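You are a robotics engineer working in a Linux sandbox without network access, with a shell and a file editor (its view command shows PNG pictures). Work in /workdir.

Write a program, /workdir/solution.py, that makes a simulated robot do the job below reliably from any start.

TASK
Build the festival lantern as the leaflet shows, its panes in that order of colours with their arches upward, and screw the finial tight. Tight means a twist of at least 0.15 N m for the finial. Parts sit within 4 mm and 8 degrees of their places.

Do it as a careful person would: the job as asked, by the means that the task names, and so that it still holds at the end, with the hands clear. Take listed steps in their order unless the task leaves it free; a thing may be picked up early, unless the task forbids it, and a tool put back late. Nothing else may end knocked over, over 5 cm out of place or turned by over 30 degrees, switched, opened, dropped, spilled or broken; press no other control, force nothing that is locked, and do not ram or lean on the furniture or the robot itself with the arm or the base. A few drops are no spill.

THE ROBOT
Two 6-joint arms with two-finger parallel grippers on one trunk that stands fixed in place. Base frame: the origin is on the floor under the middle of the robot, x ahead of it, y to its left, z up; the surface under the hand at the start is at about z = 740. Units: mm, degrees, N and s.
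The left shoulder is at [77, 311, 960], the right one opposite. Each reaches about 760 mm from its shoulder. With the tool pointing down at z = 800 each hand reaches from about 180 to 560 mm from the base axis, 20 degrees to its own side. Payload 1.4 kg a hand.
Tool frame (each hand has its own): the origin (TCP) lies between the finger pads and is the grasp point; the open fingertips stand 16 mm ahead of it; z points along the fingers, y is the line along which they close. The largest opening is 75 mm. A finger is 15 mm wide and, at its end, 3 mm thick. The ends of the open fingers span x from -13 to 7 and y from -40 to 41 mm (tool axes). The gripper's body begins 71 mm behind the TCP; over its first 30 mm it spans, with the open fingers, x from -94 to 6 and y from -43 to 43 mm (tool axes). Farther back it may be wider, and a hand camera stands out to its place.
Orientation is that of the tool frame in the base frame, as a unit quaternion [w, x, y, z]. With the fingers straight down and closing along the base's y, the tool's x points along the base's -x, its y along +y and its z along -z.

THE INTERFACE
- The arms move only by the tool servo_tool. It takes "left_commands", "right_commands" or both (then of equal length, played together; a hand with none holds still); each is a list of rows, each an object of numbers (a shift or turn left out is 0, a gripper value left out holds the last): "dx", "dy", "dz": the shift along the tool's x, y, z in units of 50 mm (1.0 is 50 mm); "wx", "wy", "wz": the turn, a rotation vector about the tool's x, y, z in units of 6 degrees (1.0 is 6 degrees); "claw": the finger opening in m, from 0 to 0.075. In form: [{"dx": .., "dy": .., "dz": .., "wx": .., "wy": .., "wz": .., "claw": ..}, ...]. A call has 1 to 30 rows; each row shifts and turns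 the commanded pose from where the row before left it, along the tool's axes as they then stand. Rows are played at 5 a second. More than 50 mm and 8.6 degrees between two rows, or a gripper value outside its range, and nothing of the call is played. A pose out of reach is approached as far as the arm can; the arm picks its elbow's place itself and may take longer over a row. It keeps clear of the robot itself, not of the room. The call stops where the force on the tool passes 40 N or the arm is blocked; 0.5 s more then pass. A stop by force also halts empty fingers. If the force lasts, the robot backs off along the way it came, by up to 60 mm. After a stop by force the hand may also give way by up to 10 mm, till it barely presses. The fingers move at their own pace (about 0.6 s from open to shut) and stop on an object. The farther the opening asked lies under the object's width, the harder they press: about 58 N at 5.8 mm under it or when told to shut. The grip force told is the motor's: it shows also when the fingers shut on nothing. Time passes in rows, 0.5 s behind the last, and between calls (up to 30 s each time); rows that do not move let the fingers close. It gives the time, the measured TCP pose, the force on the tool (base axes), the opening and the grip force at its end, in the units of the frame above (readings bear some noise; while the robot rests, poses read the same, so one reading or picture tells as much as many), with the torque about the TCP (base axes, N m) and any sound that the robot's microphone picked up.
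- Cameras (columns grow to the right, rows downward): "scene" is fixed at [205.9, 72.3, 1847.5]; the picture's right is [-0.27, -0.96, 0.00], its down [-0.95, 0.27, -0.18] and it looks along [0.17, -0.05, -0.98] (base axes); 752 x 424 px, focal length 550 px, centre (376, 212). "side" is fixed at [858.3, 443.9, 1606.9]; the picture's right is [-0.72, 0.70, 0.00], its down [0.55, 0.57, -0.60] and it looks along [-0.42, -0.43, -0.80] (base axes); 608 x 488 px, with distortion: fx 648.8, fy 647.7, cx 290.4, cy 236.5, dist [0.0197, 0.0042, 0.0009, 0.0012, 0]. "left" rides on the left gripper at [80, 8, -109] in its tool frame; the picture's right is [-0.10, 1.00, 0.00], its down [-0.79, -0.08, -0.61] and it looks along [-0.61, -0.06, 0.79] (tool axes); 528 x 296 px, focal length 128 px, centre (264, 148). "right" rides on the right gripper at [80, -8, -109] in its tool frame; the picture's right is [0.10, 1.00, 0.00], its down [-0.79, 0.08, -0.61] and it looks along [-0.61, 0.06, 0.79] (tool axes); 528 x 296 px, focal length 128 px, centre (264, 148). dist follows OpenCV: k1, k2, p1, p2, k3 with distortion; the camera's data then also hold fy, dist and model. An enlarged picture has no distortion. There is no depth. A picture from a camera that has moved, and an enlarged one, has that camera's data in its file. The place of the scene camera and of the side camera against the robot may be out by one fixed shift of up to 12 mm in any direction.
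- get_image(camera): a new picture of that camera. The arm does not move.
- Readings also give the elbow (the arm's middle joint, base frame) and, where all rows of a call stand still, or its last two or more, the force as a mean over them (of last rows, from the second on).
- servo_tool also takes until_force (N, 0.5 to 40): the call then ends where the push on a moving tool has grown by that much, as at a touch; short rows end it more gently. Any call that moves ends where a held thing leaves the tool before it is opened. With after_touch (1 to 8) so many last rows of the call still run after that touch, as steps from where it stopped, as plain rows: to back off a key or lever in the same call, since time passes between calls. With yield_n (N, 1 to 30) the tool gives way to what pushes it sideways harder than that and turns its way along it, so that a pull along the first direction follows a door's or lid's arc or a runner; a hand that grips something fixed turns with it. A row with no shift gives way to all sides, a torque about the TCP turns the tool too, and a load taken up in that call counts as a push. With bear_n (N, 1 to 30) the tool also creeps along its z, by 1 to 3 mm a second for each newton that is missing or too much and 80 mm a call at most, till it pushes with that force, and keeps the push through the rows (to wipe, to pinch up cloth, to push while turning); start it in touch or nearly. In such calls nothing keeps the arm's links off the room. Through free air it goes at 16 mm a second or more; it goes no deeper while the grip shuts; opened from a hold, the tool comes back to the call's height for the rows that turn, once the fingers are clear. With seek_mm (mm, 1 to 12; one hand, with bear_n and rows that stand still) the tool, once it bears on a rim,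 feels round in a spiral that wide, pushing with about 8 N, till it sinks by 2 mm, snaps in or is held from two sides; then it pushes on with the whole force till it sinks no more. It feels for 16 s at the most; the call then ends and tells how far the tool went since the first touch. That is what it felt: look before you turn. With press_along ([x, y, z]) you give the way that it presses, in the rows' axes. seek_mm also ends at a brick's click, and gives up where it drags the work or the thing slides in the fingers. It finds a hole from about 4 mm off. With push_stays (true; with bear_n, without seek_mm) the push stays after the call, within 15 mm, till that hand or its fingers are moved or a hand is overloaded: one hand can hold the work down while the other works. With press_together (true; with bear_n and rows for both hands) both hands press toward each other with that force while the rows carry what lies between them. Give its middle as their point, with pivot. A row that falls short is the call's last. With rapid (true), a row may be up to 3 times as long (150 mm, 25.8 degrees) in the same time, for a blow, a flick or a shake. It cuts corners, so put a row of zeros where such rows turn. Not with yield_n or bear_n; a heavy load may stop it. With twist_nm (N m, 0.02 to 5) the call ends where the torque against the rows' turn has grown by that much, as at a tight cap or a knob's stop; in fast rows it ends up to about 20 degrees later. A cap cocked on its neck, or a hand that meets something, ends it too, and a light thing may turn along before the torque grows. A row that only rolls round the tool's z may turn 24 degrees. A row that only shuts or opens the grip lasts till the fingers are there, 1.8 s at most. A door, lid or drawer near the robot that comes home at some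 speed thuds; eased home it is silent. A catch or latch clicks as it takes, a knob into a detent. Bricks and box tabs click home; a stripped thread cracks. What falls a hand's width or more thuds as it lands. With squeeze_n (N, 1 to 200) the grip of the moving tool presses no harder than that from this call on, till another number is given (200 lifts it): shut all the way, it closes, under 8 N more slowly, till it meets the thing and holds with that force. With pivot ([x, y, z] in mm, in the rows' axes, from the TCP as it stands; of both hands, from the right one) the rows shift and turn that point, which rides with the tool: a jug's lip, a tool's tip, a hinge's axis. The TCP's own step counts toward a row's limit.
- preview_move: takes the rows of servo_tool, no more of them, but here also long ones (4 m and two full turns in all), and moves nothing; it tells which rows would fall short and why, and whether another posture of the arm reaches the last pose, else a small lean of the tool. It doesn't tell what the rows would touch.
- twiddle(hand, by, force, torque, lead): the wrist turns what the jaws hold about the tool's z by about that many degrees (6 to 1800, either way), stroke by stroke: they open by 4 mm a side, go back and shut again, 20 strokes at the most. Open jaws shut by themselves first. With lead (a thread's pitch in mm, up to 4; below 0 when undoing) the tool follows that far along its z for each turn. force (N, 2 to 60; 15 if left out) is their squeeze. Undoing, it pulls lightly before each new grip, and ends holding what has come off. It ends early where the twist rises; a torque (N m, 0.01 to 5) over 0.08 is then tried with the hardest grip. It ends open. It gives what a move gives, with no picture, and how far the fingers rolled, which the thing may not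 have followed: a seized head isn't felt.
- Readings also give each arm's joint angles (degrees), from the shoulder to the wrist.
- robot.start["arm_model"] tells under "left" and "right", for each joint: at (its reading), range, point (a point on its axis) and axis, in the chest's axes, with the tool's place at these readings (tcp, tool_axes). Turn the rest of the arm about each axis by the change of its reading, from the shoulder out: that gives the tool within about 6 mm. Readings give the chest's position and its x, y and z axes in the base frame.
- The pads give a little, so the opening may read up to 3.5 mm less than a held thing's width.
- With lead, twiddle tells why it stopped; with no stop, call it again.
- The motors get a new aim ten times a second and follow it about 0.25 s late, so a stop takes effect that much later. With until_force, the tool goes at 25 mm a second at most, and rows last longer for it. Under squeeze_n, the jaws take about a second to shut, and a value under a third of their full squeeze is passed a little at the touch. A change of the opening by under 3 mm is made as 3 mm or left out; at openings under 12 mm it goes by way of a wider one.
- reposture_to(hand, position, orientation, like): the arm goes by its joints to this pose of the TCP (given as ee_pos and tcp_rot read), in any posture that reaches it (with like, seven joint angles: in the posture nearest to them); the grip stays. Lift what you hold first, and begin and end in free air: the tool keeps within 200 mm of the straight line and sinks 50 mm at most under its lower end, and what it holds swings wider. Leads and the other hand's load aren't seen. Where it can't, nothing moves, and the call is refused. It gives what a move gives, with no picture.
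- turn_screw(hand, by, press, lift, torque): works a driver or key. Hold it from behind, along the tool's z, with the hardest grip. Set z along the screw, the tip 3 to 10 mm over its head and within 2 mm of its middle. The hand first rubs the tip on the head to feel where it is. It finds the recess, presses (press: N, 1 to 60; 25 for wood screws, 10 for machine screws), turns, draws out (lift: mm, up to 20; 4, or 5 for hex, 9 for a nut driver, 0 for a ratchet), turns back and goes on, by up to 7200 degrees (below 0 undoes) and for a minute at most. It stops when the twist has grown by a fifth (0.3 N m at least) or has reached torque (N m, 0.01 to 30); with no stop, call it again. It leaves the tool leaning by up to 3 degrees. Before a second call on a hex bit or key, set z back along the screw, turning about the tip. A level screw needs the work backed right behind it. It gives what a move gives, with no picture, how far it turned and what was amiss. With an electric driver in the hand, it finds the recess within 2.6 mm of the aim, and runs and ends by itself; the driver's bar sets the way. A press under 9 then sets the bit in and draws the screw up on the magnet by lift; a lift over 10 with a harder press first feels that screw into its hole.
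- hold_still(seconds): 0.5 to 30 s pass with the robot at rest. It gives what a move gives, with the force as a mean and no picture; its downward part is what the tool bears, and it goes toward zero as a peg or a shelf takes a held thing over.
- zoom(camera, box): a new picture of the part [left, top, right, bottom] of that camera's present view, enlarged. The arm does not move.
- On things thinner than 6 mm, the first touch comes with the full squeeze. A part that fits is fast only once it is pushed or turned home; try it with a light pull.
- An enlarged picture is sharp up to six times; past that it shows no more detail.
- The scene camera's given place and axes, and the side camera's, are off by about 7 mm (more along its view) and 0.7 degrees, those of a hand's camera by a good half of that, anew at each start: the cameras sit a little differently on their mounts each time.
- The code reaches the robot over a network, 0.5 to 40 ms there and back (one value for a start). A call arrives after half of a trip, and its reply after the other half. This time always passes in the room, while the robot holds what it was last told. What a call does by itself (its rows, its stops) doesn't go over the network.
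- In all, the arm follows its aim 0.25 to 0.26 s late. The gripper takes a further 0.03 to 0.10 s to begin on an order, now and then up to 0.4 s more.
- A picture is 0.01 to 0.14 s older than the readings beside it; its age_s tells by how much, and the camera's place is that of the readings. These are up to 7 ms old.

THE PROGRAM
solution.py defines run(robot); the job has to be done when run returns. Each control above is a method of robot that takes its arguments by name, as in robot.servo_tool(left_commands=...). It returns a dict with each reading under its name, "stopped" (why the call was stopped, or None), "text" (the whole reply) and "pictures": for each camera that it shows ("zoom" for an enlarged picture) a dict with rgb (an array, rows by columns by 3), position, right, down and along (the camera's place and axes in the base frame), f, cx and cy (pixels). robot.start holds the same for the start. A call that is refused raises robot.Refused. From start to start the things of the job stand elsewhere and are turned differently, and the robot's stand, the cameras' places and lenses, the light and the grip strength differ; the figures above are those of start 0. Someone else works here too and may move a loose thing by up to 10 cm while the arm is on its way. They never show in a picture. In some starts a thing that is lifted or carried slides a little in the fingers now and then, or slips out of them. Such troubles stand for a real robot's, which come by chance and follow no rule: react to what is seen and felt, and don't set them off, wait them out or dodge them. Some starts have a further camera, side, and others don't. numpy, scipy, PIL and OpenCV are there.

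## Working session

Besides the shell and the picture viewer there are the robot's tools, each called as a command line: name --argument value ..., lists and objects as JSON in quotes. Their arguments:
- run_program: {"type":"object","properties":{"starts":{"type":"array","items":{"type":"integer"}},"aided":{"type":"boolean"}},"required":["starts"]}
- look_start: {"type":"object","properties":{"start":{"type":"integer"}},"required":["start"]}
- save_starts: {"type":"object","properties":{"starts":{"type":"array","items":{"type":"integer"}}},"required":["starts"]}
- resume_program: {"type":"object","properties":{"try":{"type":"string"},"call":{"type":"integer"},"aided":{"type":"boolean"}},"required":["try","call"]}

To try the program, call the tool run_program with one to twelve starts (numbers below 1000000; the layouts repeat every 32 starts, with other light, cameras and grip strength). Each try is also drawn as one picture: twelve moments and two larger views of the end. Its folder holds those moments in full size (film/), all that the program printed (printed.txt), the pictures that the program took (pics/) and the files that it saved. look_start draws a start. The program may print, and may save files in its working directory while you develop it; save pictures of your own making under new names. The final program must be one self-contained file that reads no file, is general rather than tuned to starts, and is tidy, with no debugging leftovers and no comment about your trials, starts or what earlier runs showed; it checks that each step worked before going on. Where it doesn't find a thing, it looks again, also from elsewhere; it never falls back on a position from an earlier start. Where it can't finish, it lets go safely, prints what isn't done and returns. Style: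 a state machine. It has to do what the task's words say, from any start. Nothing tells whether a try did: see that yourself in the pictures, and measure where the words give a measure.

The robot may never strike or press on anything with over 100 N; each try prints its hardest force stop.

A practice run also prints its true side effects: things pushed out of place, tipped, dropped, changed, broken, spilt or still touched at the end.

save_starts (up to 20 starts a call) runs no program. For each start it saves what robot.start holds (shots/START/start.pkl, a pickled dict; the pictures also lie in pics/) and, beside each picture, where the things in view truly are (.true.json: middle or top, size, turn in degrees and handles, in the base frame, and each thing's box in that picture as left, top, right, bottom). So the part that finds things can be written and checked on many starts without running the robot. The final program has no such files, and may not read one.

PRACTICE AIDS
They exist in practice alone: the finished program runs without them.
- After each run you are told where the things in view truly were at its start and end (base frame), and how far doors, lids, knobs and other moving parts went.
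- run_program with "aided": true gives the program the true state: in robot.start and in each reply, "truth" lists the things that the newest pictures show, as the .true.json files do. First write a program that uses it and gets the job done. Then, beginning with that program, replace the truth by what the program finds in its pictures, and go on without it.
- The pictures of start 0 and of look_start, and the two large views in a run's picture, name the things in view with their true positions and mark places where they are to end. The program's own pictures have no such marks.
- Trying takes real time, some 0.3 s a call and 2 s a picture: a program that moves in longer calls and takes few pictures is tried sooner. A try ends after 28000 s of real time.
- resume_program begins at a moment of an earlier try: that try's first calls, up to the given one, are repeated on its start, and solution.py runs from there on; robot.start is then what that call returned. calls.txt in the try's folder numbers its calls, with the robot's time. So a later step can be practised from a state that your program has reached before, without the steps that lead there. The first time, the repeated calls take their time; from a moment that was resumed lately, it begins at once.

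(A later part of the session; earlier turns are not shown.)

```bash
cd /workdir && cat devlog.py x6.py ed.py | cut -c1-200; grep -v "^ *[\[(]" src/b2_colours.py | cut -c1-160 | tail -60
```

```text
# ---- development logging
import time as _time, pickle as _pickle, traceback as _tb, os as _os
import builtins as _bi; _print = _bi.print
np.set_printoptions(precision=2, suppress=True, linewidth=220)
_T0 = _time.time(); _LOG = open('log.txt', 'w'); _N = [0, 0.0, 0]; _TRUTH = [None]; _JOB = [None]; _OBS = []; _BUDGET = [2600]
def log(*a):
    print(f'[{_N[0]:4d} {_N[1]:6.1f}]', *a, file=_LOG, flush=True)
class _Robot:
    def __init__(s, r): s.r = r; s.start = r.start; s.Refused = r.Refused
    def __getattr__(s, n):
        def f(**k):
            r = getattr(s.r, n)(**k); _N[0] += 1; _N[1] = r.get('time_s', _N[1])
            if r.get('truth'): _TRUTH[0] = r['truth']
            if r.get('stopped'): log('   STOPPED', r['stopped'])
            t = r.get('text', '')
            for l in t.split('\n'):
                if any(w in l.lower() for w in ('sound', 'click', 'thud', 'crack', 'heard', 'micro')): log('   TEXT', l[:200])
            if n == 'servo_tool' and set(k) - {'left_commands', 'right_commands', 'squeeze_n'} or n in ('twiddle',): log('   REPLY', [l[:200] for l in t.split('\n') if not l.startswith(('left_', 'righ
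            return r
        return f
def _overlay(view, scene, match):
    im = view.rgb[:, :, ::-1].copy()
    for e in match.edges:
        if e.view is view:
            for p, w, m in zip(view.project(carry(e.body.world, e.local)), e.weight, e.misses()):
                q = np.round(p).astype(int)
                if 0 <= q[0] < im.shape[1] and 0 <= q[1] < im.shape[0]: im[q[1], q[0]] = (0, 255, 0) if w > .3 and abs(m) < 1.5 else (0, 0, 255)
    return im
def _pdesc(p):
    T = p.world; s = f'{p.name} {T[:3, 3]} ax{np.degrees(T[:2, 2])}'
    if p.parent: s += f' inhand {to_step(p.T @ _JOB[0].take.grip.T)}' if False else ''
    t = _TRUTH[0]
    if t and _JOB[0].O is not None:
        t = t['things'] if isinstance(t, dict) else t
        c = carry(T, (p.skin.min(0) + p.skin.max(0)) / 2); k = 'pane' if p.name in PANE_COLOURS else p.name
        t = [x for x in t if k in x['name'].split()[-1]]
        if t:
            x = min(t, key=lambda x: norm(x['centre'] - _JOB[0].O - c)); s += f' | est-true {c - (x["centre"] - _JOB[0].O)} tilt {x["tilt"]}'
    return s
_observe = Job.observe
def _obs(self, arm, focus, radius, parts=None, *a, **k):
    T0 = arm.tool.T.copy(); P0 = {p: p.T.copy() for p in parts or {}}; t = _time.process_time()
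    views, m = _observe(self, arm, focus, radius, parts, *a, **k); _N[2] += 1
    log(f' obs{_N[2]} {arm.side[0]} tcp {arm.tool.T[:3, 3]} d {to_step(inverse(T0) @ arm.tool.T)} sup {m.support()[0]:.0f}/{m.support()[1]:.2f} {_time.process_time() - t:.1f}s')
    for p in P0: log(f'      {_pdesc(p)} moved {to_step(inverse(P0[p]) @ p.T)} sup {m.support(p)[0]:.0f}/{m.support(p)[1]:.2f}')
    cv2.imwrite(f'o{_N[2]:03d}.jpg', np.hstack([_overlay(v, None, m) for v in views]), [1, 90, cv2.IMWRITE_JPEG_SAMPLING_FACTOR, cv2.IMWRITE_JPEG_SAMPLING_FACTOR_444])
    _OBS.append(dict(n=_N[2], call=_N[0], side=arm.side, tool=arm.tool.T, read=arm.read, gap=arm.gap, mount=arm.eye.body.T, bal=views[0].balance, free=[self.room.parts.index(p) for p in P0 if p in sel
                     parts=[(p.name, p.world, p.steady, p.parent is not None) for p in self.room.parts], cams=[(v.f, v.centre) for v in views], camT=[v.camera.world for v in views], bals=[v.balance fo
    return views, m
Job.observe = _obs
_play = Arm.play
def _pl(self, readings, claw=None, **o):
    r = _play(self, readings, claw, **o); e = self.foot[:3, :3] @ (self.read[:3, 3] - readings[-1][:3, 3])
    log(f'   play {self.side[0]} n{len(readings)} claw {claw} {o or ""} tcp {self.tool.T[:3, 3]} err {e} {apart(self.read, readings[-1])[1]:.2f} F {self.force} M {self.torque} gap {self.gap}')
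    return r
Arm.play = _pl
def _sdesc(s):
    if s is None: return 'None'
    T = s.tool; q = s.arm.joints_for(T); return f'{s.arm.side[0]} at {s.seat[:3, 3].round()} tilt{angle_between(T[:3, 2], -UP):.0f} w{s.grip.width} c{s.cost:.1f} q{q.round()}'
_wr = Job.watch_roof
def _wroof(self):
    r = _wr(self); t = _TRUTH[0]; a = self.arm; s = ''
    if t:
        t = t['things'] if isinstance(t, dict) else t; d = {x['name'].split()[-1]: x for x in t}
        s = ' '.join(f"{k[0]} {(np.array(d[k]['centre']) - self.O)[:2]} y{d[k]['yaw']:.0f}" for k in ('dome', 'ring') if k in d)
    fz, mz = a.force[2], a.twist_about(self.part.world[:3, 3])
    log(f'ROOF a{self.angle:.0f} h{self.part.T[2, 3]:.1f} sway {self.sway()[:2].round(1)} tw {self.twist():.1f} push {a.push:.0f} Fz {fz:.1f} Mz {mz:.2f} raw {a.torque[2]:.2f} trim {self.trim[:2].roun
    return r
Job.watch_roof = _wroof
def _outline(view, part, scene):
    im = view.rgb[:, :, ::-1].copy(); loc, d = view.outline(part, 4); P = carry(part.world, loc); px = view.project(P); i = np.flatnonzero(view.inside(px))
    if len(i):
        al = unit(view.project(P[i] + .01 * d[i] @ part.world[:3, :3].T) - px[i]); n = al[:, ::-1] * [1, -1]
        dep = view.cast([part], np.r_[px[i] - .004 * n, px[i] + .004 * n])[0]
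        for p in px[i][np.abs(dep.reshape(2, -1).min(0) - np.linalg.norm(P[i] - view.camera.world[:3, 3], axis=1)) < 1.2]: im[int(p[1] + .5), int(p[0] + .5)] = (0, 255, 0)
    return im
def _finder(name):
    f = globals()[name]
    def g(views, part, others, *a, **k):
        t = _time.process_time(); T0 = part.world; r = f(views, part, others, *a, **k)
        log('  FIND', name, r, _pdesc(part), f'z{part.world[2, 2]:.2f} perched {part.perched} moved {norm(carry(part.world - T0, part.middle)):.1f}', f'{_time.process_time() - t:.0f}s')
        _OBS.append(dict(n=-1, find=name, call=_N[0], side='', ok=r, T0=T0, T=part.world, name=part.name, camT=[v.camera.world for v in views], cams=[(v.f, v.centre) for v in views], bals=[v.balance f
                         base=_JOB[0].room.base.T, leaf=_JOB[0].room.leaflet.T, parts=[(p.name, p.world) for p in _JOB[0].room.parts if p is not part]))
        vs = sorted(views, key=lambda v: np.abs(v.project(part.centre) / v.size - .5).max())[:2]
        if vs and len({v.rgb.shape for v in vs}) == 1: cv2.imwrite(f'f{_N[0]:04d}_{name[5:]}_{part.name}.jpg', np.hstack([_outline(v, part, others) for v in vs]), [1, 90, cv2.IMWRITE_JPEG_SAMPLING_FAC
        return r
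    globals()[name] = g
for _n in ('find_part', 'find_near', 'find_in_hand'): _finder(_n)
_ts = Job.take_stock
def _tsl(self, view):
    n = len(self.doubtful); _ts(self, view)
    if len(self.doubtful) > n: log('  DOUBTFUL', [_pdesc(p) for p in self.doubtful[n:]])
Job.take_stock = _tsl
import io as _io, zlib as _zlib, base64 as _b64
View.__getstate__ = lambda s: {k: v for k, v in s.__dict__.items() if k not in ('rgb', 'smooth')}
def _vcopy(s):
    v = object.__new__(View); v.__dict__.update(s.__dict__); return v
View.__copy__ = _vcopy
Part.__getstate__ = lambda s: {k: v for k, v in s.__dict__.items() if k not in ('skin', 'solids')}
def _pset(s, d): Part.__init__(s, d['name']); s.__dict__.update(d)
Part.__setstate__ = _pset
class _P(_pickle.Pickler):
    def persistent_id(s, o):
        if isinstance(o, _Robot): return 'ROBOT'
        if isinstance(o, type) and globals().get(o.__name__) is o: return o.__name__
def _save(job, f, name):
    b = _io.BytesIO(); _P(b).dump((job, name, _N[:])); open(f, 'wb').write(_zlib.compress(b.getvalue()))
def _load(data, robot):
    u = type('U', (_pickle.Unpickler,), dict(persistent_load=lambda s, p: robot if p == 'ROBOT' else globals()[p]))(_io.BytesIO(_zlib.decompress(data)))
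    return u.load()
def _wrap(name):
    f = getattr(Job, name)
    def g(self, *a):
        log('STATE', name, self.step.name if self.step else '', f'sb{self.setbacks}', f'rt{_time.time() - _T0:.0f}')
        if name in ('choose', 'thread', 'reach', 'tighten', 'recover', 'fit', 'fetch', 'examine', 'nudge', 'search') and self.steps: _save(self, f'ck{_N[0]:04d}_{name}.pkl', name)
        try: r = f(self, *a)
        except Setback as e: log('SETBACK', name, e); raise
        except Exception as e: log('SETBACK CRASH', _tb.format_exc()); raise Setback('crash')
        if _N[0] > _BUDGET[0] and name not in ('give_up', 'finish'): log('BUDGET'); return State.END
        if name == 'survey': log(self.arms[0].board[:3, 3], [(p.name, p.T[:3, 3].round().tolist()) for p in self.room.parts[6:]])
        if name == 'plan' and r in (State.FETCH, State.CARRY): log('   take', _sdesc(self.take), '| put', _sdesc(self.put))
        return r
    setattr(Job, name, g)
for _n in [s.name.lower() for s in State]:
    if hasattr(Job, _n): _wrap(_n)
def run(robot):
    if '_CK' in globals() and robot.start.get('time_s', 0) > 1:
        job, name, n = _load(_b64.b64decode(_CK), _Robot(robot)); _JOB[0] = job; _N[:] = n; first = State[name.upper()]
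        for a in job.arms:
            st = a.stopped; a.note(robot.start) if a.side + '_ee_pos' in robot.start else None
            if apart(a.aim, a.read)[0] > 12: a.aim = a.read; job.witness = None; log('DIVERGED', a.side)
    else:
        job = _JOB[0] = Job(_Robot(robot)); job.O = None; t = robot.start.get('truth'); first = State.SURVEY
        if t:
            t = t['things'] if isinstance(t, dict) else t
            p = np.array([x['centre'] for x in t if 'pillar' in x['name']]); job.O = np.array([p[:, 0].min() + 100, p[:, 1].max() - 200, 749])
    try: experiment(job) if 'experiment' in globals() else job.run(first)
    except Exception: log(_tb.format_exc()); print(_tb.format_exc()[-300:])
    log('END cpu', _time.process_time()); _pickle.dump(_OBS, open('obs.pkl', 'wb'))
def print(*a, **k):
    if 'file' in k: return _print(*a, **k)
    log('PRINT', *a)
    if not str(a[0]).startswith('Setback'): _print(*a)
# dev only: drops parts on purpose, to practise picking them up again
import re as _re
_SAB = dict(done=set(), rng=None)
_carry0, _choose0 = Job.carry, Job.choose
def _sab_carry(self):
    step, arm, rng = self.step, self.arm, _SAB['rng']
    if id(step) not in _SAB['done'] and self.put.spot is step.spot:
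        _SAB['done'].add(id(step))
        if rng.random() < _SAB['p'].get(step.turn[0], 0):
            put = self.put = self.restance(self.put, self.put.spot, self.holding())
            way = route(self.room, arm, arm.joints_for(shifted(put.tool, put.way[-1])), arm.gap)
            if self.witness and arm.distance(way, self.witness) < ELBOW_ROOM: self.park(self.witness)
            k = int(rng.integers(1, max(2, min(15, len(way) * 2 // 3))))
            arm.follow(way[:k]); log('SABOTAGE', _pdesc(self.part))
            arm.play([arm.aim] * 3, arm.gap + 25); arm.play([arm.aim] * 3, 0)
            raise Setback('dropped on purpose')
    return _carry0(self)
def _sab_choose(self):
    if self.step and self.setbacks > 9 and not self.step.part and not (self.arm and self.arm.load):
        used = [s.part for s in self.steps]; p = sorted((p for p in self.room.parts if p.name == self.step.name and p not in used), key=lambda p: p.steady)[0]
        log('SKIP', _pdesc(p)); self.step.part = p; self.setbacks = 0; self.doubtful = []
        if p.name not in PANE_COLOURS + ('pillar',): return State.FINISH
    r = _choose0(self)
    return State.FINISH if self.step and self.step.turn[0] > max(_SAB['p']) else r
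Job.carry, Job.choose = _sab_carry, _sab_choose
_recover0 = Job.recover
def _sab_recover(self):
    r = _recover0(self)
    return State.CHOOSE if self.setbacks > 9 and r in (State.SEARCH, State.EXAMINE) else r
Job.recover = _sab_recover
def experiment(job):
    m = _re.search(r'start(\d+)', _os.getcwd()); n = int(m.group(1)) if m else int(abs(job.robot.start['left_ee_pos'][0] * 10))
    _SAB['rng'] = np.random.default_rng(n); _SAB['p'] = [{0: .5, 1: .5, 2: .6}, {3: .6}, {4: .7, 5: .7, 6: .7, 7: .7}][n % 3]; _BUDGET[0] = _X6
    log('MODE', _os.getcwd(), n, _SAB['p']); job.run()
def sub(f,a,b,n=1):
    f='/workdir/'+f if '/' in f or f=='devlog.py' else '/workdir/src/'+f
    s=open(f).read(); assert a in s,(f,a); open(f,'w').write(s.replace(a,b,n))
def cut(f,a,b,new):
    f='/workdir/'+f if '/' in f or f=='devlog.py' else '/workdir/src/'+f
    s=open(f).read(); i=s.index(a); j=s.index(b,i) if b else len(s); open(f,'w').write(s[:i]+new+s[j:])
}
USUAL_MAT = np.array([-0.05, 0.085, 4.65])
MATERIAL = {name: number for number, name in enumerate(COLOURS)}
LOOK_SHARE, LOOK_MEAN, LOOK_DEVIATION, LOOK_CORRELATION = (
    np.array([[look[k] for look in looks] for looks in COLOURS.values()]) for k in range(4))
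LOOK_SPREAD = LOOK_DEVIATION[..., None] * np.linalg.cholesky(
    np.insert(LOOK_CORRELATION, 0, 1.0, -1)[..., [[0, 1, 2], [1, 0, 3], [2, 3, 0]]])
LOOK_WHITEN = np.linalg.inv(LOOK_SPREAD)
LOOK_PEAK = np.log(LOOK_SHARE * np.linalg.det(LOOK_WHITEN)) + 2.0


def colour_of(rgb):
    """Two colour ratios and the brightness, all as logarithms."""
    logs = np.log(np.asarray(rgb, np.float32) + 6.0)
    return np.stack([logs[..., 0] - logs[..., 1], logs[..., 2] - logs[..., 1], logs[..., 1]], -1)


def mat_colour(rgb):
    """The colour of the blue mat in a picture, which serves as its white balance; None if too little shows."""
    colour = colour_of(cv2.blur(rgb, (5, 5))[::3, ::3]).reshape(-1, 3)
    blue = colour[:, 1] - colour[:, 0]
    colour = colour[(blue > -0.02) & (blue < 0.42) & (colour[:, 1] > 0.0) & (np.abs(colour[:, 2] - 4.55) < 0.55)]
    if len(colour) < 300:
        return None
    return np.median(colour[colour[:, 2] >= np.median(colour[:, 2])], 0)


def likelihood(colour, material):
    """How well colours (relative to the mat's) suit materials, as a logarithm; 0 is no better than chance."""
    off = np.einsum('...ij,...j->...i', LOOK_WHITEN[material], colour[..., None, :] - LOOK_MEAN[material])
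    return np.maximum((LOOK_PEAK[material] - 3.5 * np.log1p((off ** 2).sum(-1) / 4.0)).max(-1), 0.0)


def vote(colour, material, other):
    """From 1, where a colour speaks for a material, to -1, where it speaks for the other."""
    return np.tanh((likelihood(colour, material) - likelihood(colour, other)) / 2)


KIN = np.arange(len(COLOURS))
KIN[MATERIAL['wood side']] = MATERIAL['wood']   # a side that is turned up to the light looks like a top


def testimony(colour, material, behind):
    """As vote, for a part that may lie any way up in front of something."""
    own = np.maximum(likelihood(colour, material), likelihood(colour, KIN[material]))
    return np.tanh((own - likelihood(colour, behind)) / 2) * (KIN[material] != KIN[behind])


def distinct_pairs():
    """Which two materials differ enough for the edge between them to show."""
    numbers = np.arange(len(COLOURS))
    typical = LOOK_MEAN[:, :, None] + 1.5 * np.r_[np.eye(3), -np.eye(3)] @ LOOK_SPREAD.swapaxes(-1, -2)
    votes = vote(typical[:, None], numbers[:, None, None, None], numbers[:, None, None])
    clarity = (votes.mean(-1) * LOOK_SHARE[:, None]).sum(-1)
    return clarity + clarity.T > 1.5


DISTINCT = distinct_pairs()
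LIKE_THE_ROOM = [MATERIAL['table'], MATERIAL['bead']]   # the table ends anywhere, and the leaflet is white
DISTINCT[LIKE_THE_ROOM, MATERIAL['other']] = DISTINCT[MATERIAL['other'], LIKE_THE_ROOM] = False
```

```bash
cd /workdir && for s in 68 71 74; do echo == $s; grep -n "STATE thread" runs/043_start$s/log.txt | head -5; done; awk '/STATE thread/{c++} c==1{print; n++} n>22{exit}' runs/043_start71/log.txt | cut -c1-210; echo; awk '/STATE thread/{c++} c==1{print; n++} n>22{exit}' runs/043_start74/log.txt | cut -c1-210
```

```text
== 68
1169:[1191 1232.8] STATE thread finial sb0 rt2984
1240:[1251 1280.5] STATE thread finial sb1 rt3209
1314:[1316 1329.6] STATE thread finial sb2 rt3425
1441:[1410 1429.4] STATE thread finial sb3 rt3710
1486:[1442 1470.2] STATE thread finial sb4 rt3873
== 71
1242:[1220 1227.3] STATE thread finial sb2.5 rt3002
1313:[1265 1273.6] STATE thread finial sb3.5 rt3197
1386:[1330 1324.0] STATE thread finial sb4.5 rt3406
1432:[1358 1359.5] STATE thread finial sb5.5 rt3509
1522:[1433 1445.4] STATE thread finial sb7.5 rt3675
== 74
1059:[1064 1091.6] STATE thread finial sb1 rt2701
[1220 1227.3] STATE thread finial sb2.5 rt3002
[1221 1233.3]    play l n26 claw None  tcp [-333.08  591.66  251.79] err [-0.56  0.84 -1.49] 0.13 F [ 0.3 -0.5 -0.8] M [-0.01 -0.03  0.01] gap 74.6
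[1222 1234.8]    play r n5 claw None  tcp [  1.43  -9.37 222.36] err [ 4.46  4.84 10.8 ] 4.13 F [1.6 1.5 5. ] M [ 0.   -0.02 -0.02] gap 27.5
[1223 1236.3]    play r n5 claw None  tcp [  1.67  -8.67 222.37] err [3.47 4.99 9.39] 3.82 F [1.3 0.3 5.8] M [ 0.04 -0.01 -0.03] gap 27.5
[1224 1238.0]    play r n6 claw None  tcp [  1.05  -9.2  223.18] err [ 6.56  8.54 16.55] 6.22 F [0.8 2.  8.6] M [ 0.02 -0.04 -0.02] gap 27.5
[1225 1239.2]    play r n3 claw None  tcp [ -1.15  -8.8  222.88] err [2.56 1.43 2.16] 1.85 F [2.  0.7 1.8] M [ 0.07 -0.02  0.01] gap 27.5
[1227 1239.2]  obs321 r tcp [ -1.38  -8.19 222.19] d [ 0.04 -0.29  0.9   0.18 -0.06  0.04] sup 509/0.79 0.9s
[1227 1239.2]       finial [ -0.45   1.45 204.42] ax[ 0.23 -0.48] moved [-0.03  0.04  0.13 -0.    0.13 -0.  ] sup 27/0.39
[1227 1239.2]       dome [ -1.58  -2.53 111.59] ax[-0.3   0.31] | est-true [ 0.18 -1.29 -0.41] tilt 0 moved [-0.17 -0.06  0.01  0.03 -0.   -0.  ] sup 139/0.64
[1227 1239.2]       ring [ -2.66  -2.44 106.45] ax[-0.09  0.04] | est-true [ 0.33 -1.44 -0.55] tilt 0 moved [ 0.02  1.57  0.01  0.01 -0.04 -0.01] sup 183/0.99
[1228 1239.2]   FIND find_in_hand True finial [ -0.37   1.52 204.96] ax[ 0.17 -1.3 ] z1.00 perched False moved 0.6 0s
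[1229 1241.7]    play r n4 claw None  tcp [  0.13  -9.54 221.75] err [2.75 1.02 1.79] 1.34 F [-1.1  1.   0.7] M [ 0.04 -0.01 -0.02] gap 27.5
[1229 1241.7] SETBACK thread the finial has not caught the thread
[1229 1241.7] PRINT Setback: the finial has not caught the thread
[1229 1241.7] STATE recover finial sb3.5 rt3074
[1230 1242.7]    play r n2 claw None  tcp [  0.29  -7.52 221.29] err [3.43 1.39 3.88] 1.97 F [-1.3  0.1  1.9] M [ 0.04 -0.02  0.01] gap 27.5
[1231 1244.2]    play r n5 claw None  tcp [ -1.89 -10.33 232.12] err [ 1.4  -0.98 -1.96] 0.60 F [-1.  -0.6 -0.3] M [ 0.03 -0.01 -0.01] gap 27.5
[1231 1244.2] STATE plan finial sb3.5 rt3080
[1231 1244.2]    take r at [-73. 151.   8.] tilt27 w25.5 c14.9 q[38. 58. 70. 30. 74.  3.] | put r at [ -2.  -2. 200.] tilt37 w25.5 c10.0 q[  42.   46.   58.   71.  126. -100.]
[1231 1244.2] STATE carry finial sb3.5 rt3080
[1233 1254.3]    play r n43 claw None  tcp [-11.54   1.44 236.15] err [ 0.05 -2.19 -4.5 ] 0.57 F [ 0.3  2.2 -1.1] M [ 0.   -0.02  0.01] gap 27.5
[1235 1254.3]  obs322 r tcp [-12.29   1.63 236.83] d [-0.14  0.34 -0.96  0.1   0.11  0.17] sup 487/0.78 0.8s
[1235 1254.3]       finial [ -5.12  -4.88 219.48] ax[-0.53  1.13] moved [ 0.   -0.01 -0.08  0.    0.09  0.  ] sup 34/0.48

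[1064 1091.6] STATE thread finial sb1 rt2701
[1065 1096.6]    play l n21 claw None  tcp [-281.13  530.62  252.28] err [ 0.5   0.41 -1.31] 0.33 F [-0.8 -0.8 -1.1] M [0.03 0.   0.01] gap 75.0
[1066 1098.2]    play r n5 claw None  tcp [ -9.81  -4.89 209.89] err [-0.61  2.56 13.62] 2.77 F [-1.  -1.1  1.8] M [ 0.07 -0.03 -0.04] gap 24.6
[1067 1099.7]    play r n5 claw None  tcp [ -9.    -6.11 209.86] err [ 0.03  2.67 14.72] 2.92 F [-0.5  0.4  2.3] M [-0.03  0.03 -0.04] gap 24.6
[1068 1103.0]    play r n14 claw None  tcp [ -9.99   6.04 209.07] err [-1.05  0.96  9.54] 2.92 F [-1.3 -1.1  5.6] M [-0.04 -0.09  0.02] gap 24.6
[1069 1104.1]    play r n3 claw None  tcp [-10.57   5.54 209.04] err [-2.57  0.64  0.61] 0.38 F [-0.5 -0.8 -0.9] M [ 0.    0.04 -0.01] gap 24.6
[1071 1104.1]  obs278 r tcp [-10.42   5.3  208.76] d [ 0.27 -0.15  0.24  0.01  0.    0.03] sup 169/0.59 0.4s
[1071 1104.1]       finial [  0.21   0.54 198.94] ax[ 0.02 -0.17] moved [-0.01  0.07  0.06  0.08  0.01 -0.  ] sup 54/0.88
[1071 1104.1]       dome [  0.08   0.7  111.64] ax[-0.46  0.11] | est-true [-1.28  0.79  0.64] tilt 0 moved [-0.09  0.06  0.01 -0.   -0.    0.  ] sup 101/0.57
[1071 1104.1]       ring [  0.36   0.07 106.43] ax[-0.22  0.02] | est-true [-0.66  0.08  0.43] tilt 0 moved [ 0.05 -0.16  0.01 -0.   -0.01 -0.  ] sup 7/0.31
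[1072 1105.9]    play r n3 claw 42  tcp [-10.32   5.2  208.76] err [-2.47  0.54  0.61] 0.38 F [ 0.7 -0.1  0.3] M [-0.02  0.    0.  ] gap 41.7
[1072 1105.9] STATE reach finial sb1 rt2782
[1073 1107.4]    play r n5 claw None  tcp [-35.79  17.59 225.39] err [-2.15  0.88  0.42] 0.49 F [0.7 0.6 0.1] M [ 0.01  0.   -0.01] gap 41.7
[1074 1112.9]    play r n19 claw 42  tcp [-26.47 -17.26 247.71] err [-2.82  0.31  1.63] 0.12 F [0.3 0.  1.1] M [-0.02  0.01 -0.02] gap 41.7
[1076 1112.9]  obs279 r tcp [-27.15 -16.45 247.81] d [ 0.02  1.05 -0.14 -0.01 -0.06 -0.02] sup 221/0.73 0.6s
[1078 1112.9]  obs280 r tcp [-27.29 -16.77 247.76] d [ 0.22 -0.2  -0.2   0.01 -0.04 -0.05] sup 366/0.76 0.6s
[1078 1112.9]       finial [ -0.47   0.15 199.23] ax[-0.36  0.04] moved [-0.   -0.1   0.27  0.03  0.07 -0.  ] sup 66/0.97
[1078 1112.9]       dome [  0.15   0.2  111.68] ax[-0.44  0.03] | est-true [-1.19  0.22  0.67] tilt 0 moved [ 0.15 -0.24  0.02  0.03 -0.02  0.  ] sup 95/0.58
[1078 1112.9]       ring [  0.17  -0.29 106.44] ax[-0.19 -0.03] | est-true [-0.85 -0.3   0.44] tilt 0 moved [-0.04 -0.38  0.01 -0.    0.05  0.12] sup 63/0.87
[1078 1112.9] ROOF a0 h87.6 sway [-0.5  0.1] tw -0.1 push 0 Fz 1.1 Mz -0.01 raw -0.02 trim [0. 0.] hand[ -8.   1. -37.   0.   1.   1.] d [1. 0.] y163 r [1. 0.] y-90
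[1079 1115.9]    play r n6 claw None  tcp [ -9.94  -5.25 216.79] err [-3.66  0.77  0.69] 0.28 F [-0.8  0.  -1. ] M [0.   0.02 0.02] gap 41.7
[1079 1115.9] STATE regrip finial sb1 rt2794
[1080 1119.0]    play r n13 claw None  tcp [  2.2   -9.98 217.87] err [-2.69  0.87  1.43] 0.19 F [-0.8  0.  -0.7] M [-0.01  0.01 -0.01] gap 41.7
```

```bash
cd /workdir && cat x3.py | head -70 | cut -c1-200; ls runs | tail -30 | tr '\n' ' '; grep -h "squeeze" runs/025*/log.txt | head -12 | cut -c1-220
```

```text
def experiment(job):
    import random
    rnd = random.Random(int(job.robot.start['left_ee_pos'][0] * 10))
    job.survey()
    angle = rnd.choice([180, 240, 120, 60])
    step = [s for s in job.steps if s.name in PANE_COLOURS and abs(wrap(heading(s.spot.T[:3, 3]) - angle)) < 5][0]
    job.steps = [step]
    job.choose(); job.plan(); job.fetch(); job.carry(); job.fit()
    arm, part, put, base = job.arm, job.part, job.put, job.room.base
    hold = inverse(part.T); width = put.grip.width
    normal = put.seat[:3, 0]
    def jump(B):
        s = to_step(inverse(B) @ base.T); return f'{norm(s[:2]):.2f} {s[5]:.2f}'
    variants = ['base', 'hard', 'lean', 'high', 'slow']
    for cycle in range(45):
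        v = variants[cycle % len(variants)]
        try:
            if v == 'hard': job.bring(-7 * UP, False)
            if v == 'high': job.bring(2.5 * UP, False)
            if v == 'lean':
                P = pose(put.seat[:3, 3]); arm.glide(P @ pose((0, 0, -1), turn(3.5 * np.cross(UP, normal) * rnd.choice([1, -1]))) @ inverse(P) @ arm.tool.T, 4, False)
            if v == 'slow': arm.shut(8); arm.shut(1)
            job.watch(2); B = base.T.copy(); rel = to_step(inverse(put.seat) @ part.world); F = arm.force
            arm.load = None; part.attach(None); part.T = put.seat
            arm.open(put.opening); st = arm.stopped
            for _ in range(2): job.observe(arm, part.centre, part.radius + 20, {part: part.doubt((1, 1, 1), 1.5)}, wobble=3)
            log('LAB', angle, v, 'release jump', jump(B), 'rel', rel, 'F', F, 'after', to_step(inverse(put.seat) @ part.world), st); B = base.T.copy()
            if apart(put.seat, part.world)[0] > 5: break
            for _ in range(2):
                arm.glide(put.seat @ hold); job.observe(arm, part.centre, part.radius + 20, wobble=2)
            arm.shut(30); part.T = put.seat; part.attach(arm.tool); part.T = inverse(hold); arm.load = part
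            job.watch(2); log('LAB', angle, v, 'regrip jump', jump(B), arm.stopped); B = base.T.copy()
            job.bring(5 * UP, False); job.watch(2); job.bring(5 * UP); job.watch(2); job.bring(-1.8 * UP, False); job.watch(2)
            log('LAB', angle, v, 'reseat jump', jump(B), arm.stopped)
        except Setback as e:
            log('LAB', angle, v, 'SETBACK', e); break
033_start1 034_start32 034_start34 034_start35 034_start39 034_start41 034_start43 035_start43 036_start43 037_start43 038_start43 039_start43 040_start43 041_start64 041_start66 041_start69 042_start64 042_start66 043_start64 043_start65 043_start66 043_start67 043_start68 043_start69 043_start70 043_start71 043_start72 043_start73 043_start74 043_start75 [  49   58.8]    play l n6 claw 0 {'squeeze_n': 30.0} tcp [-99.63 347.46  89.33] err [-0.49  0.    0.24] 0.21 F [-0.2  0.5 -0.8] M [ 0.02  0.02 -0.01] gap 3.1
[ 114   96.4]    play l n6 claw 0 {'squeeze_n': 30} tcp [-32.03 -46.77 106.04] err [-0.48 -0.7  -1.06] 0.05 F [-0.6  0.2  0. ] M [0.02 0.   0.02] gap 3.1
[ 149  110.5]    play l n6 claw 0 {'squeeze_n': 30} tcp [-31.15 -47.55 106.68] err [-0.99 -0.78 -0.63] 0.32 F [-0.4  0.9 -0.4] M [ 0.01  0.   -0.01] gap 3.1
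[ 186  126.1]    play l n6 claw 0 {'squeeze_n': 30} tcp [-32.31 -47.89 105.93] err [-1.63 -2.36 -0.97] 0.07 F [ 0.9 -0.3  0.3] M [-0.01 -0.01  0.01] gap 3.1
[ 223  140.9]    play l n6 claw 0 {'squeeze_n': 30} tcp [-31.84 -46.1  103.45] err [ 0.17 -0.33 -1.8 ] 0.19 F [ 0.5 -0.4  0.9] M [ 0.04 -0.04 -0.03] gap 3.1
[ 241  148.4]    play l n6 claw 0 {'squeeze_n': 8} tcp [-32.21 -46.53 102.02] err [0.33 0.08 0.71] 0.36 F [-1.1  1.7  2.4] M [0.02 0.   0.02] gap 3.6
[ 242  150.7]    play l n6 claw 0 {'squeeze_n': 1} tcp [-31.9  -46.73 102.06] err [ 0.63 -0.12  0.71] 0.13 F [-1.1  1.3  2.1] M [ 0.01 -0.02  0.01] gap 3.9
[ 261  159.3]    play l n6 claw 0 {'squeeze_n': 30} tcp [-32.82 -47.33 105.65] err [-1.66 -1.27 -1.29] 0.26 F [-1.4  0.4  0.4] M [-0.03 -0.01 -0.02] gap 3.1
[ 295  172.2]    play l n6 claw 0 {'squeeze_n': 30} tcp [-31.03 -47.63 106.39] err [-0.86 -0.83 -0.04] 0.30 F [-0.6  1.3  0.3] M [ 0.01  0.05 -0.01] gap 3.1
[ 332  187.7]    play l n6 claw 0 {'squeeze_n': 30} tcp [-31.58 -47.9  104.04] err [-0.07 -1.03 -2.13] 0.25 F [-0.4  0.6  0.4] M [0.   0.   0.02] gap 3.1
[ 367  202.9]    play l n6 claw 0 {'squeeze_n': 30} tcp [-31.81 -46.44 104.36] err [-0.37  0.67 -0.71] 0.20 F [ 1.2 -1.4  1.5] M [0.04 0.03 0.02] gap 3.1
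[ 402  217.1]    play l n6 claw 0 {'squeeze_n': 30} tcp [-32.43 -48.19 105.49] err [-0.85 -0.76  0.14] 0.27 F [-1.5  1.5 -0.9] M [-0.03 -0.01  0.01] gap 3.1
```

```bash
cd /workdir && sed -n 1160,1200p runs/043_start68/log.txt | cut -c1-200; sed -n 1240,1262p runs/043_start68/log.txt | cut -c1-200
```

```text
[1186 1229.5]       dome [  0.94   0.7  111.58] ax[-0.59 -0.27] | est-true [-0.53 -0.51  0.58] tilt 0 moved [-0.32  0.05 -0.02 -0.04 -0.02  0.  ] sup 165/0.60
[1186 1229.5]       ring [ -0.09  -0.18 106.4 ] ax[-0.28 -0.16] | est-true [-0.12 -0.19  0.4 ] tilt 0 moved [ 0.28 -0.08  0.01 -0.01 -0.01 -0.  ] sup 19/0.55
[1187 1231.2]    play l n2 claw None  tcp [ -8.6    7.91 213.23] err [ 0.95 -0.17 -5.25] 0.22 F [ 0.2 -0.2 -1.1] M [ 0.02  0.02 -0.01] gap 24.8
[1190 1231.2]  obs309 l tcp [ -8.25   8.46 212.93] d [ 0.3   0.65 -0.08 -0.06  0.02  0.12] sup 281/0.62 0.6s
[1190 1231.2]       finial [  0.63   0.58 203.37] ax[-0.54 -0.58] moved [ 0.06 -0.01  0.05 -0.03  0.25  0.  ] sup 86/0.75
[1190 1231.2]       dome [  0.86   0.59 111.58] ax[-0.61 -0.22] | est-true [-0.62 -0.58  0.58] tilt 0 moved [-0.1   0.08 -0.02 -0.04  0.   -0.  ] sup 153/0.59
[1190 1231.2]       ring [ -0.04  -0.31 106.41] ax[-0.28 -0.15] | est-true [-0.07 -0.32  0.41] tilt 0 moved [ 0.08 -0.01  0.02 -0.01 -0.01  0.  ] sup 10/0.39
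[1191 1232.8]    play l n2 claw None  tcp [ -8.51   8.22 209.42] err [ 0.99 -0.04 -4.5 ] 0.40 F [ 0.6 -0.4 -1. ] M [ 0.01 -0.03  0.  ] gap 24.8
[1191 1232.8] STATE release finial sb0 rt2984
[1191 1232.8] STATE thread finial sb0 rt2984
[1192 1237.5]    play r n20 claw None  tcp [-277.93 -468.58  248.26] err [-2.6   1.94 -1.04] 0.23 F [-0.7  0.2  0.7] M [-0.01  0.01  0.01] gap 74.8
[1193 1239.2]    play l n5 claw None  tcp [ -7.07   8.1  209.43] err [ 4.06 -2.98 12.16] 3.32 F [-0.1  0.9  1.9] M [-0.05 -0.12 -0.02] gap 24.8
[1194 1240.5]    play l n4 claw None  tcp [ -7.07   8.1  209.43] err [ 4.12 -3.   11.49] 3.25 F [-0.4 -0.4  3.5] M [-0.08 -0.1  -0.01] gap 24.8
[1195 1243.9]    play l n14 claw None  tcp [  3.18  12.84 209.19] err [ 2.7  -0.68  3.75] 3.10 F [-0.6 -0.9  3.5] M [-0.04 -0.15  0.05] gap 24.8
[1196 1245.0]    play l n3 claw None  tcp [  3.72  12.62 210.28] err [ 0.61  0.12 -4.28] 0.55 F [ 0.5  0.2 -1.1] M [-0.04  0.02  0.  ] gap 24.8
[1198 1245.0]  obs310 l tcp [  2.8   11.06 210.2 ] d [ 0.06 -0.65  1.69  0.1   0.01 -0.  ] sup 148/0.46 0.4s
[1198 1245.0]       finial [  0.08  -0.61 200.63] ax[0.7 0.6] moved [ 0.12 -0.04  0.01  0.02 -0.79 -0.  ] sup 61/0.82
[1198 1245.0]       dome [  1.1    1.73 111.62] ax[-0.59 -0.21] | est-true [-1.37  0.56 -1.39] tilt 1 moved [0.2  0.34 0.03 0.02 0.   0.  ] sup 50/0.27
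[1198 1245.0]       ring [  0.19   0.43 106.41] ax[-0.27 -0.12] | est-true [-0.84  0.42  0.41] tilt 0 moved [-0.41  0.36 -0.   -0.02 -0.02  0.  ] sup 19/0.57
[1199 1250.5]    play l n22 claw None  tcp [ -9.94  -1.98 209.69] err [ 0.89  0.69 -6.07] 1.04 F [-1.5  0.5 -1.6] M [-0.02  0.04 -0.03] gap 24.8
[1199 1250.5] SETBACK thread the finial has not caught the thread
[1199 1250.5] PRINT Setback: the finial has not caught the thread
[1199 1250.5] STATE recover finial sb1 rt3074
[1200 1251.4]    play l n2 claw None  tcp [ -9.24  -0.97 214.17] err [ 1.22  0.66 -6.32] 0.67 F [ 0.3  0.4 -0.9] M [-0.03  0.04  0.02] gap 24.8
[1201 1253.0]    play l n5 claw None  tcp [ -9.46  -1.19 232.39] err [ 1.24  0.23 -5.12] 0.51 F [ 0.4 -1.2 -2.1] M [-0.01  0.02 -0.02] gap 24.8
[1201 1253.0] STATE plan finial sb1 rt3080
[1201 1253.0]    take l at [-174.  -49.   13.] tilt18 w25.5 c13.5 q[  67.   63.   60.   74.   96. -114.] | put l at [  0.   1. 200.] tilt89 w25.5 c4.6 q[ 38.  24. 132. -64.  87.   0.]
[1201 1253.0] STATE carry finial sb1 rt3080
[1202 1256.8]    play l n14 claw None  tcp [ -8.59  12.04 225.37] err [ 0.79  2.3  -8.77] 1.38 F [-0.4  0.9 -0.2] M [0.02 0.   0.02] gap 24.8
[1203 1261.5]    play r n20 claw 75  tcp [-138.78 -144.54  196.69] err [-1.02  0.4   1.45] 0.36 F [1.1 0.9 0.5] M [0.01 0.02 0.01] gap 74.8
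[1205 1261.5]  obs311 r tcp [-138.63 -143.85  195.91] d [-0.23  0.34  0.97 -0.14 -0.15 -0.07] sup 559/0.64 0.9s
[1207 1261.5]  obs312 r tcp [-138.67 -143.8   195.81] d [ 0.03  0.06  0.09  0.01 -0.02  0.  ] sup 550/0.63 0.7s
[1210 1261.5]  obs313 l tcp [ -9.11  11.66 224.92] d [ 0.45 -0.63 -0.14  0.09  0.09  0.02] sup 73/0.24 0.5s
[1210 1261.5]       finial [ -0.27   3.72 214.99] ax[-0.52 -0.37] moved [ 0.2   0.02  0.01  0.03 -1.15 -0.  ] sup 59/0.54
[1210 1261.5]       dome [  1.51   2.22 111.62] ax[-0.58 -0.21] | est-true [  1.06  -4.94 -15.38] tilt 2 moved [ 0.27  0.05 -0.    0.   -0.    0.  ] sup 8/0.05
[1210 1261.5]       ring [  0.4    0.74 106.42] ax[-0.26 -0.12] | est-true [-0.63 -0.27  0.42] tilt 0 moved [ 0.02  0.25  0.01 -0.01  0.    0.  ] sup 4/0.27
[1212 1261.5]   FIND find_in_hand True finial [ -0.3    3.74 214.98] ax[-0.38 -0.49] z1.00 perched False moved 0.0 0s
[1212 1261.5] STATE fit finial sb1 rt3105
[1213 1265.8]    play l n4 claw None  tcp [ -8.04  10.56 214.29] err [ 0.59  1.89 -5.86] 0.89 F [ 0.3 -0.6  0.1] M [0.06 0.02 0.01] gap 24.8
[1216 1265.8]  obs314 l tcp [ -8.08  10.26 215.04] d [-0.76 -0.25  0.13  0.04 -0.1   0.06] sup 114/0.29 0.6s
[1216 1265.8]       finial [  0.79   2.32 205.16] ax[-0.41 -0.56] moved [0.04 0.01 0.04 0.02 0.13 0.  ] sup 71/0.60
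[1251 1280.5] STATE thread finial sb1 rt3209
[1252 1285.2]    play r n20 claw None  tcp [-275.02 -468.74  249.09] err [-1.56  1.86  1.06] 0.28 F [ 0.3 -0.6  0.4] M [-0.02  0.04 -0.01] gap 74.8
[1253 1286.9]    play l n5 claw None  tcp [ -7.38  14.69 216.58] err [ 4.72 -3.9  15.78] 4.34 F [ 0.5 -0.9  2.3] M [ 0.   -0.19 -0.03] gap 24.8
[1254 1288.2]    play l n4 claw None  tcp [ -7.69  15.78 216.51] err [ 4.31 -3.01 13.79] 4.01 F [0.4 0.3 0.5] M [-0.02 -0.16 -0.05] gap 24.8
[1255 1291.6]    play l n14 claw None  tcp [  3.81  19.44 215.26] err [ 1.88 -0.46  6.43] 3.62 F [-0.4  0.5  4.2] M [ 0.02 -0.09 -0.02] gap 24.8
[1256 1292.7]    play l n3 claw None  tcp [  3.32  19.46 215.12] err [ 0.72  0.9  -3.96] 0.33 F [-0.5 -0.1 -0.6] M [ 0.02 -0.04 -0.03] gap 24.8
[1258 1292.7]  obs321 l tcp [  2.73  20.5  215.28] d [-0.12 -0.75 -0.94  0.2  -0.03 -0.26] sup 80/0.31 0.4s
[1258 1292.7]       finial [ -0.06   8.7  205.67] ax[ 0.7 -1. ] moved [-0.13 -0.01  0.02  0.04  0.87 -0.  ] sup 62/0.58
[1258 1292.7]       dome [  0.41   6.52 111.83] ax[-0.59 -0.09] | est-true [-1.06 -5.55 -5.17] tilt 3 moved [-0.15  0.17  0.    0.    0.   -0.  ] sup 8/0.07
[1258 1292.7]       ring [ -0.45   2.76 106.5 ] ax[-0.26 -0.03] | est-true [-1.48  1.75  0.5 ] tilt 0 moved [ 0.   -0.05 -0.    0.01 -0.    0.  ] sup 7/0.35
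[1259 1292.7]   FIND find_in_hand True finial [ -0.05   8.81 205.69] ax[ 0.57 -1.62] z1.00 perched False moved 0.1 0s
[1260 1298.6]    play l n22 claw None  tcp [ -9.95   4.7  216.  ] err [ 2.5  -0.01 -2.19] 0.63 F [-0.6  0.  -0.3] M [ 0.01  0.03 -0.03] gap 24.8
[1260 1298.6] SETBACK thread the finial has not caught the thread
[1260 1298.6] PRINT Setback: the finial has not caught the thread
[1260 1298.6] STATE recover finial sb2 rt3301
[1261 1299.6]    play l n2 claw None  tcp [ -9.51   5.97 215.8 ] err [ 1.9  -0.68  0.38] 0.92 F [-0.1 -0.5  4. ] M [ 0.1  -0.08 -0.01] gap 24.8
[1262 1300.9]    play l n4 claw None  tcp [-10.42   7.35 227.75] err [ 1.14  0.69 -6.85] 0.65 F [ 1.2 -1.5 -2. ] M [0.03 0.03 0.02] gap 24.8
[1262 1300.9] STATE plan finial sb2 rt3309
[1262 1300.9]    take l at [-174.  -49.   13.] tilt18 w25.5 c13.5 q[  67.   63.   60.   74.   96. -114.] | put l at [ -1.   6. 200.] tilt89 w25.5 c4.9 q[ 37.  24. 133. -66.  86.   1.]
[1262 1300.9] STATE carry finial sb2 rt3309
[1263 1305.0]    play l n15 claw None  tcp [ -9.25  17.8  220.13] err [ 1.15  1.68 -9.73] 1.16 F [ 0.8  0.  -1.1] M [-0.01 -0.01 -0.01] gap 24.8
[1264 1309.7]    play r n20 claw 75  tcp [-140.25 -144.04  195.4 ] err [-2.16  1.33  1.4 ] 0.57 F [ 0.7  0.2 -0.4] M [0.03 0.02 0.02] gap 74.8
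[1266 1309.7]  obs322 r tcp [-140.84 -144.12  196.36] d [-0.    0.39 -1.06  0.17  0.21  0.24] sup 530/0.62 0.9s
```

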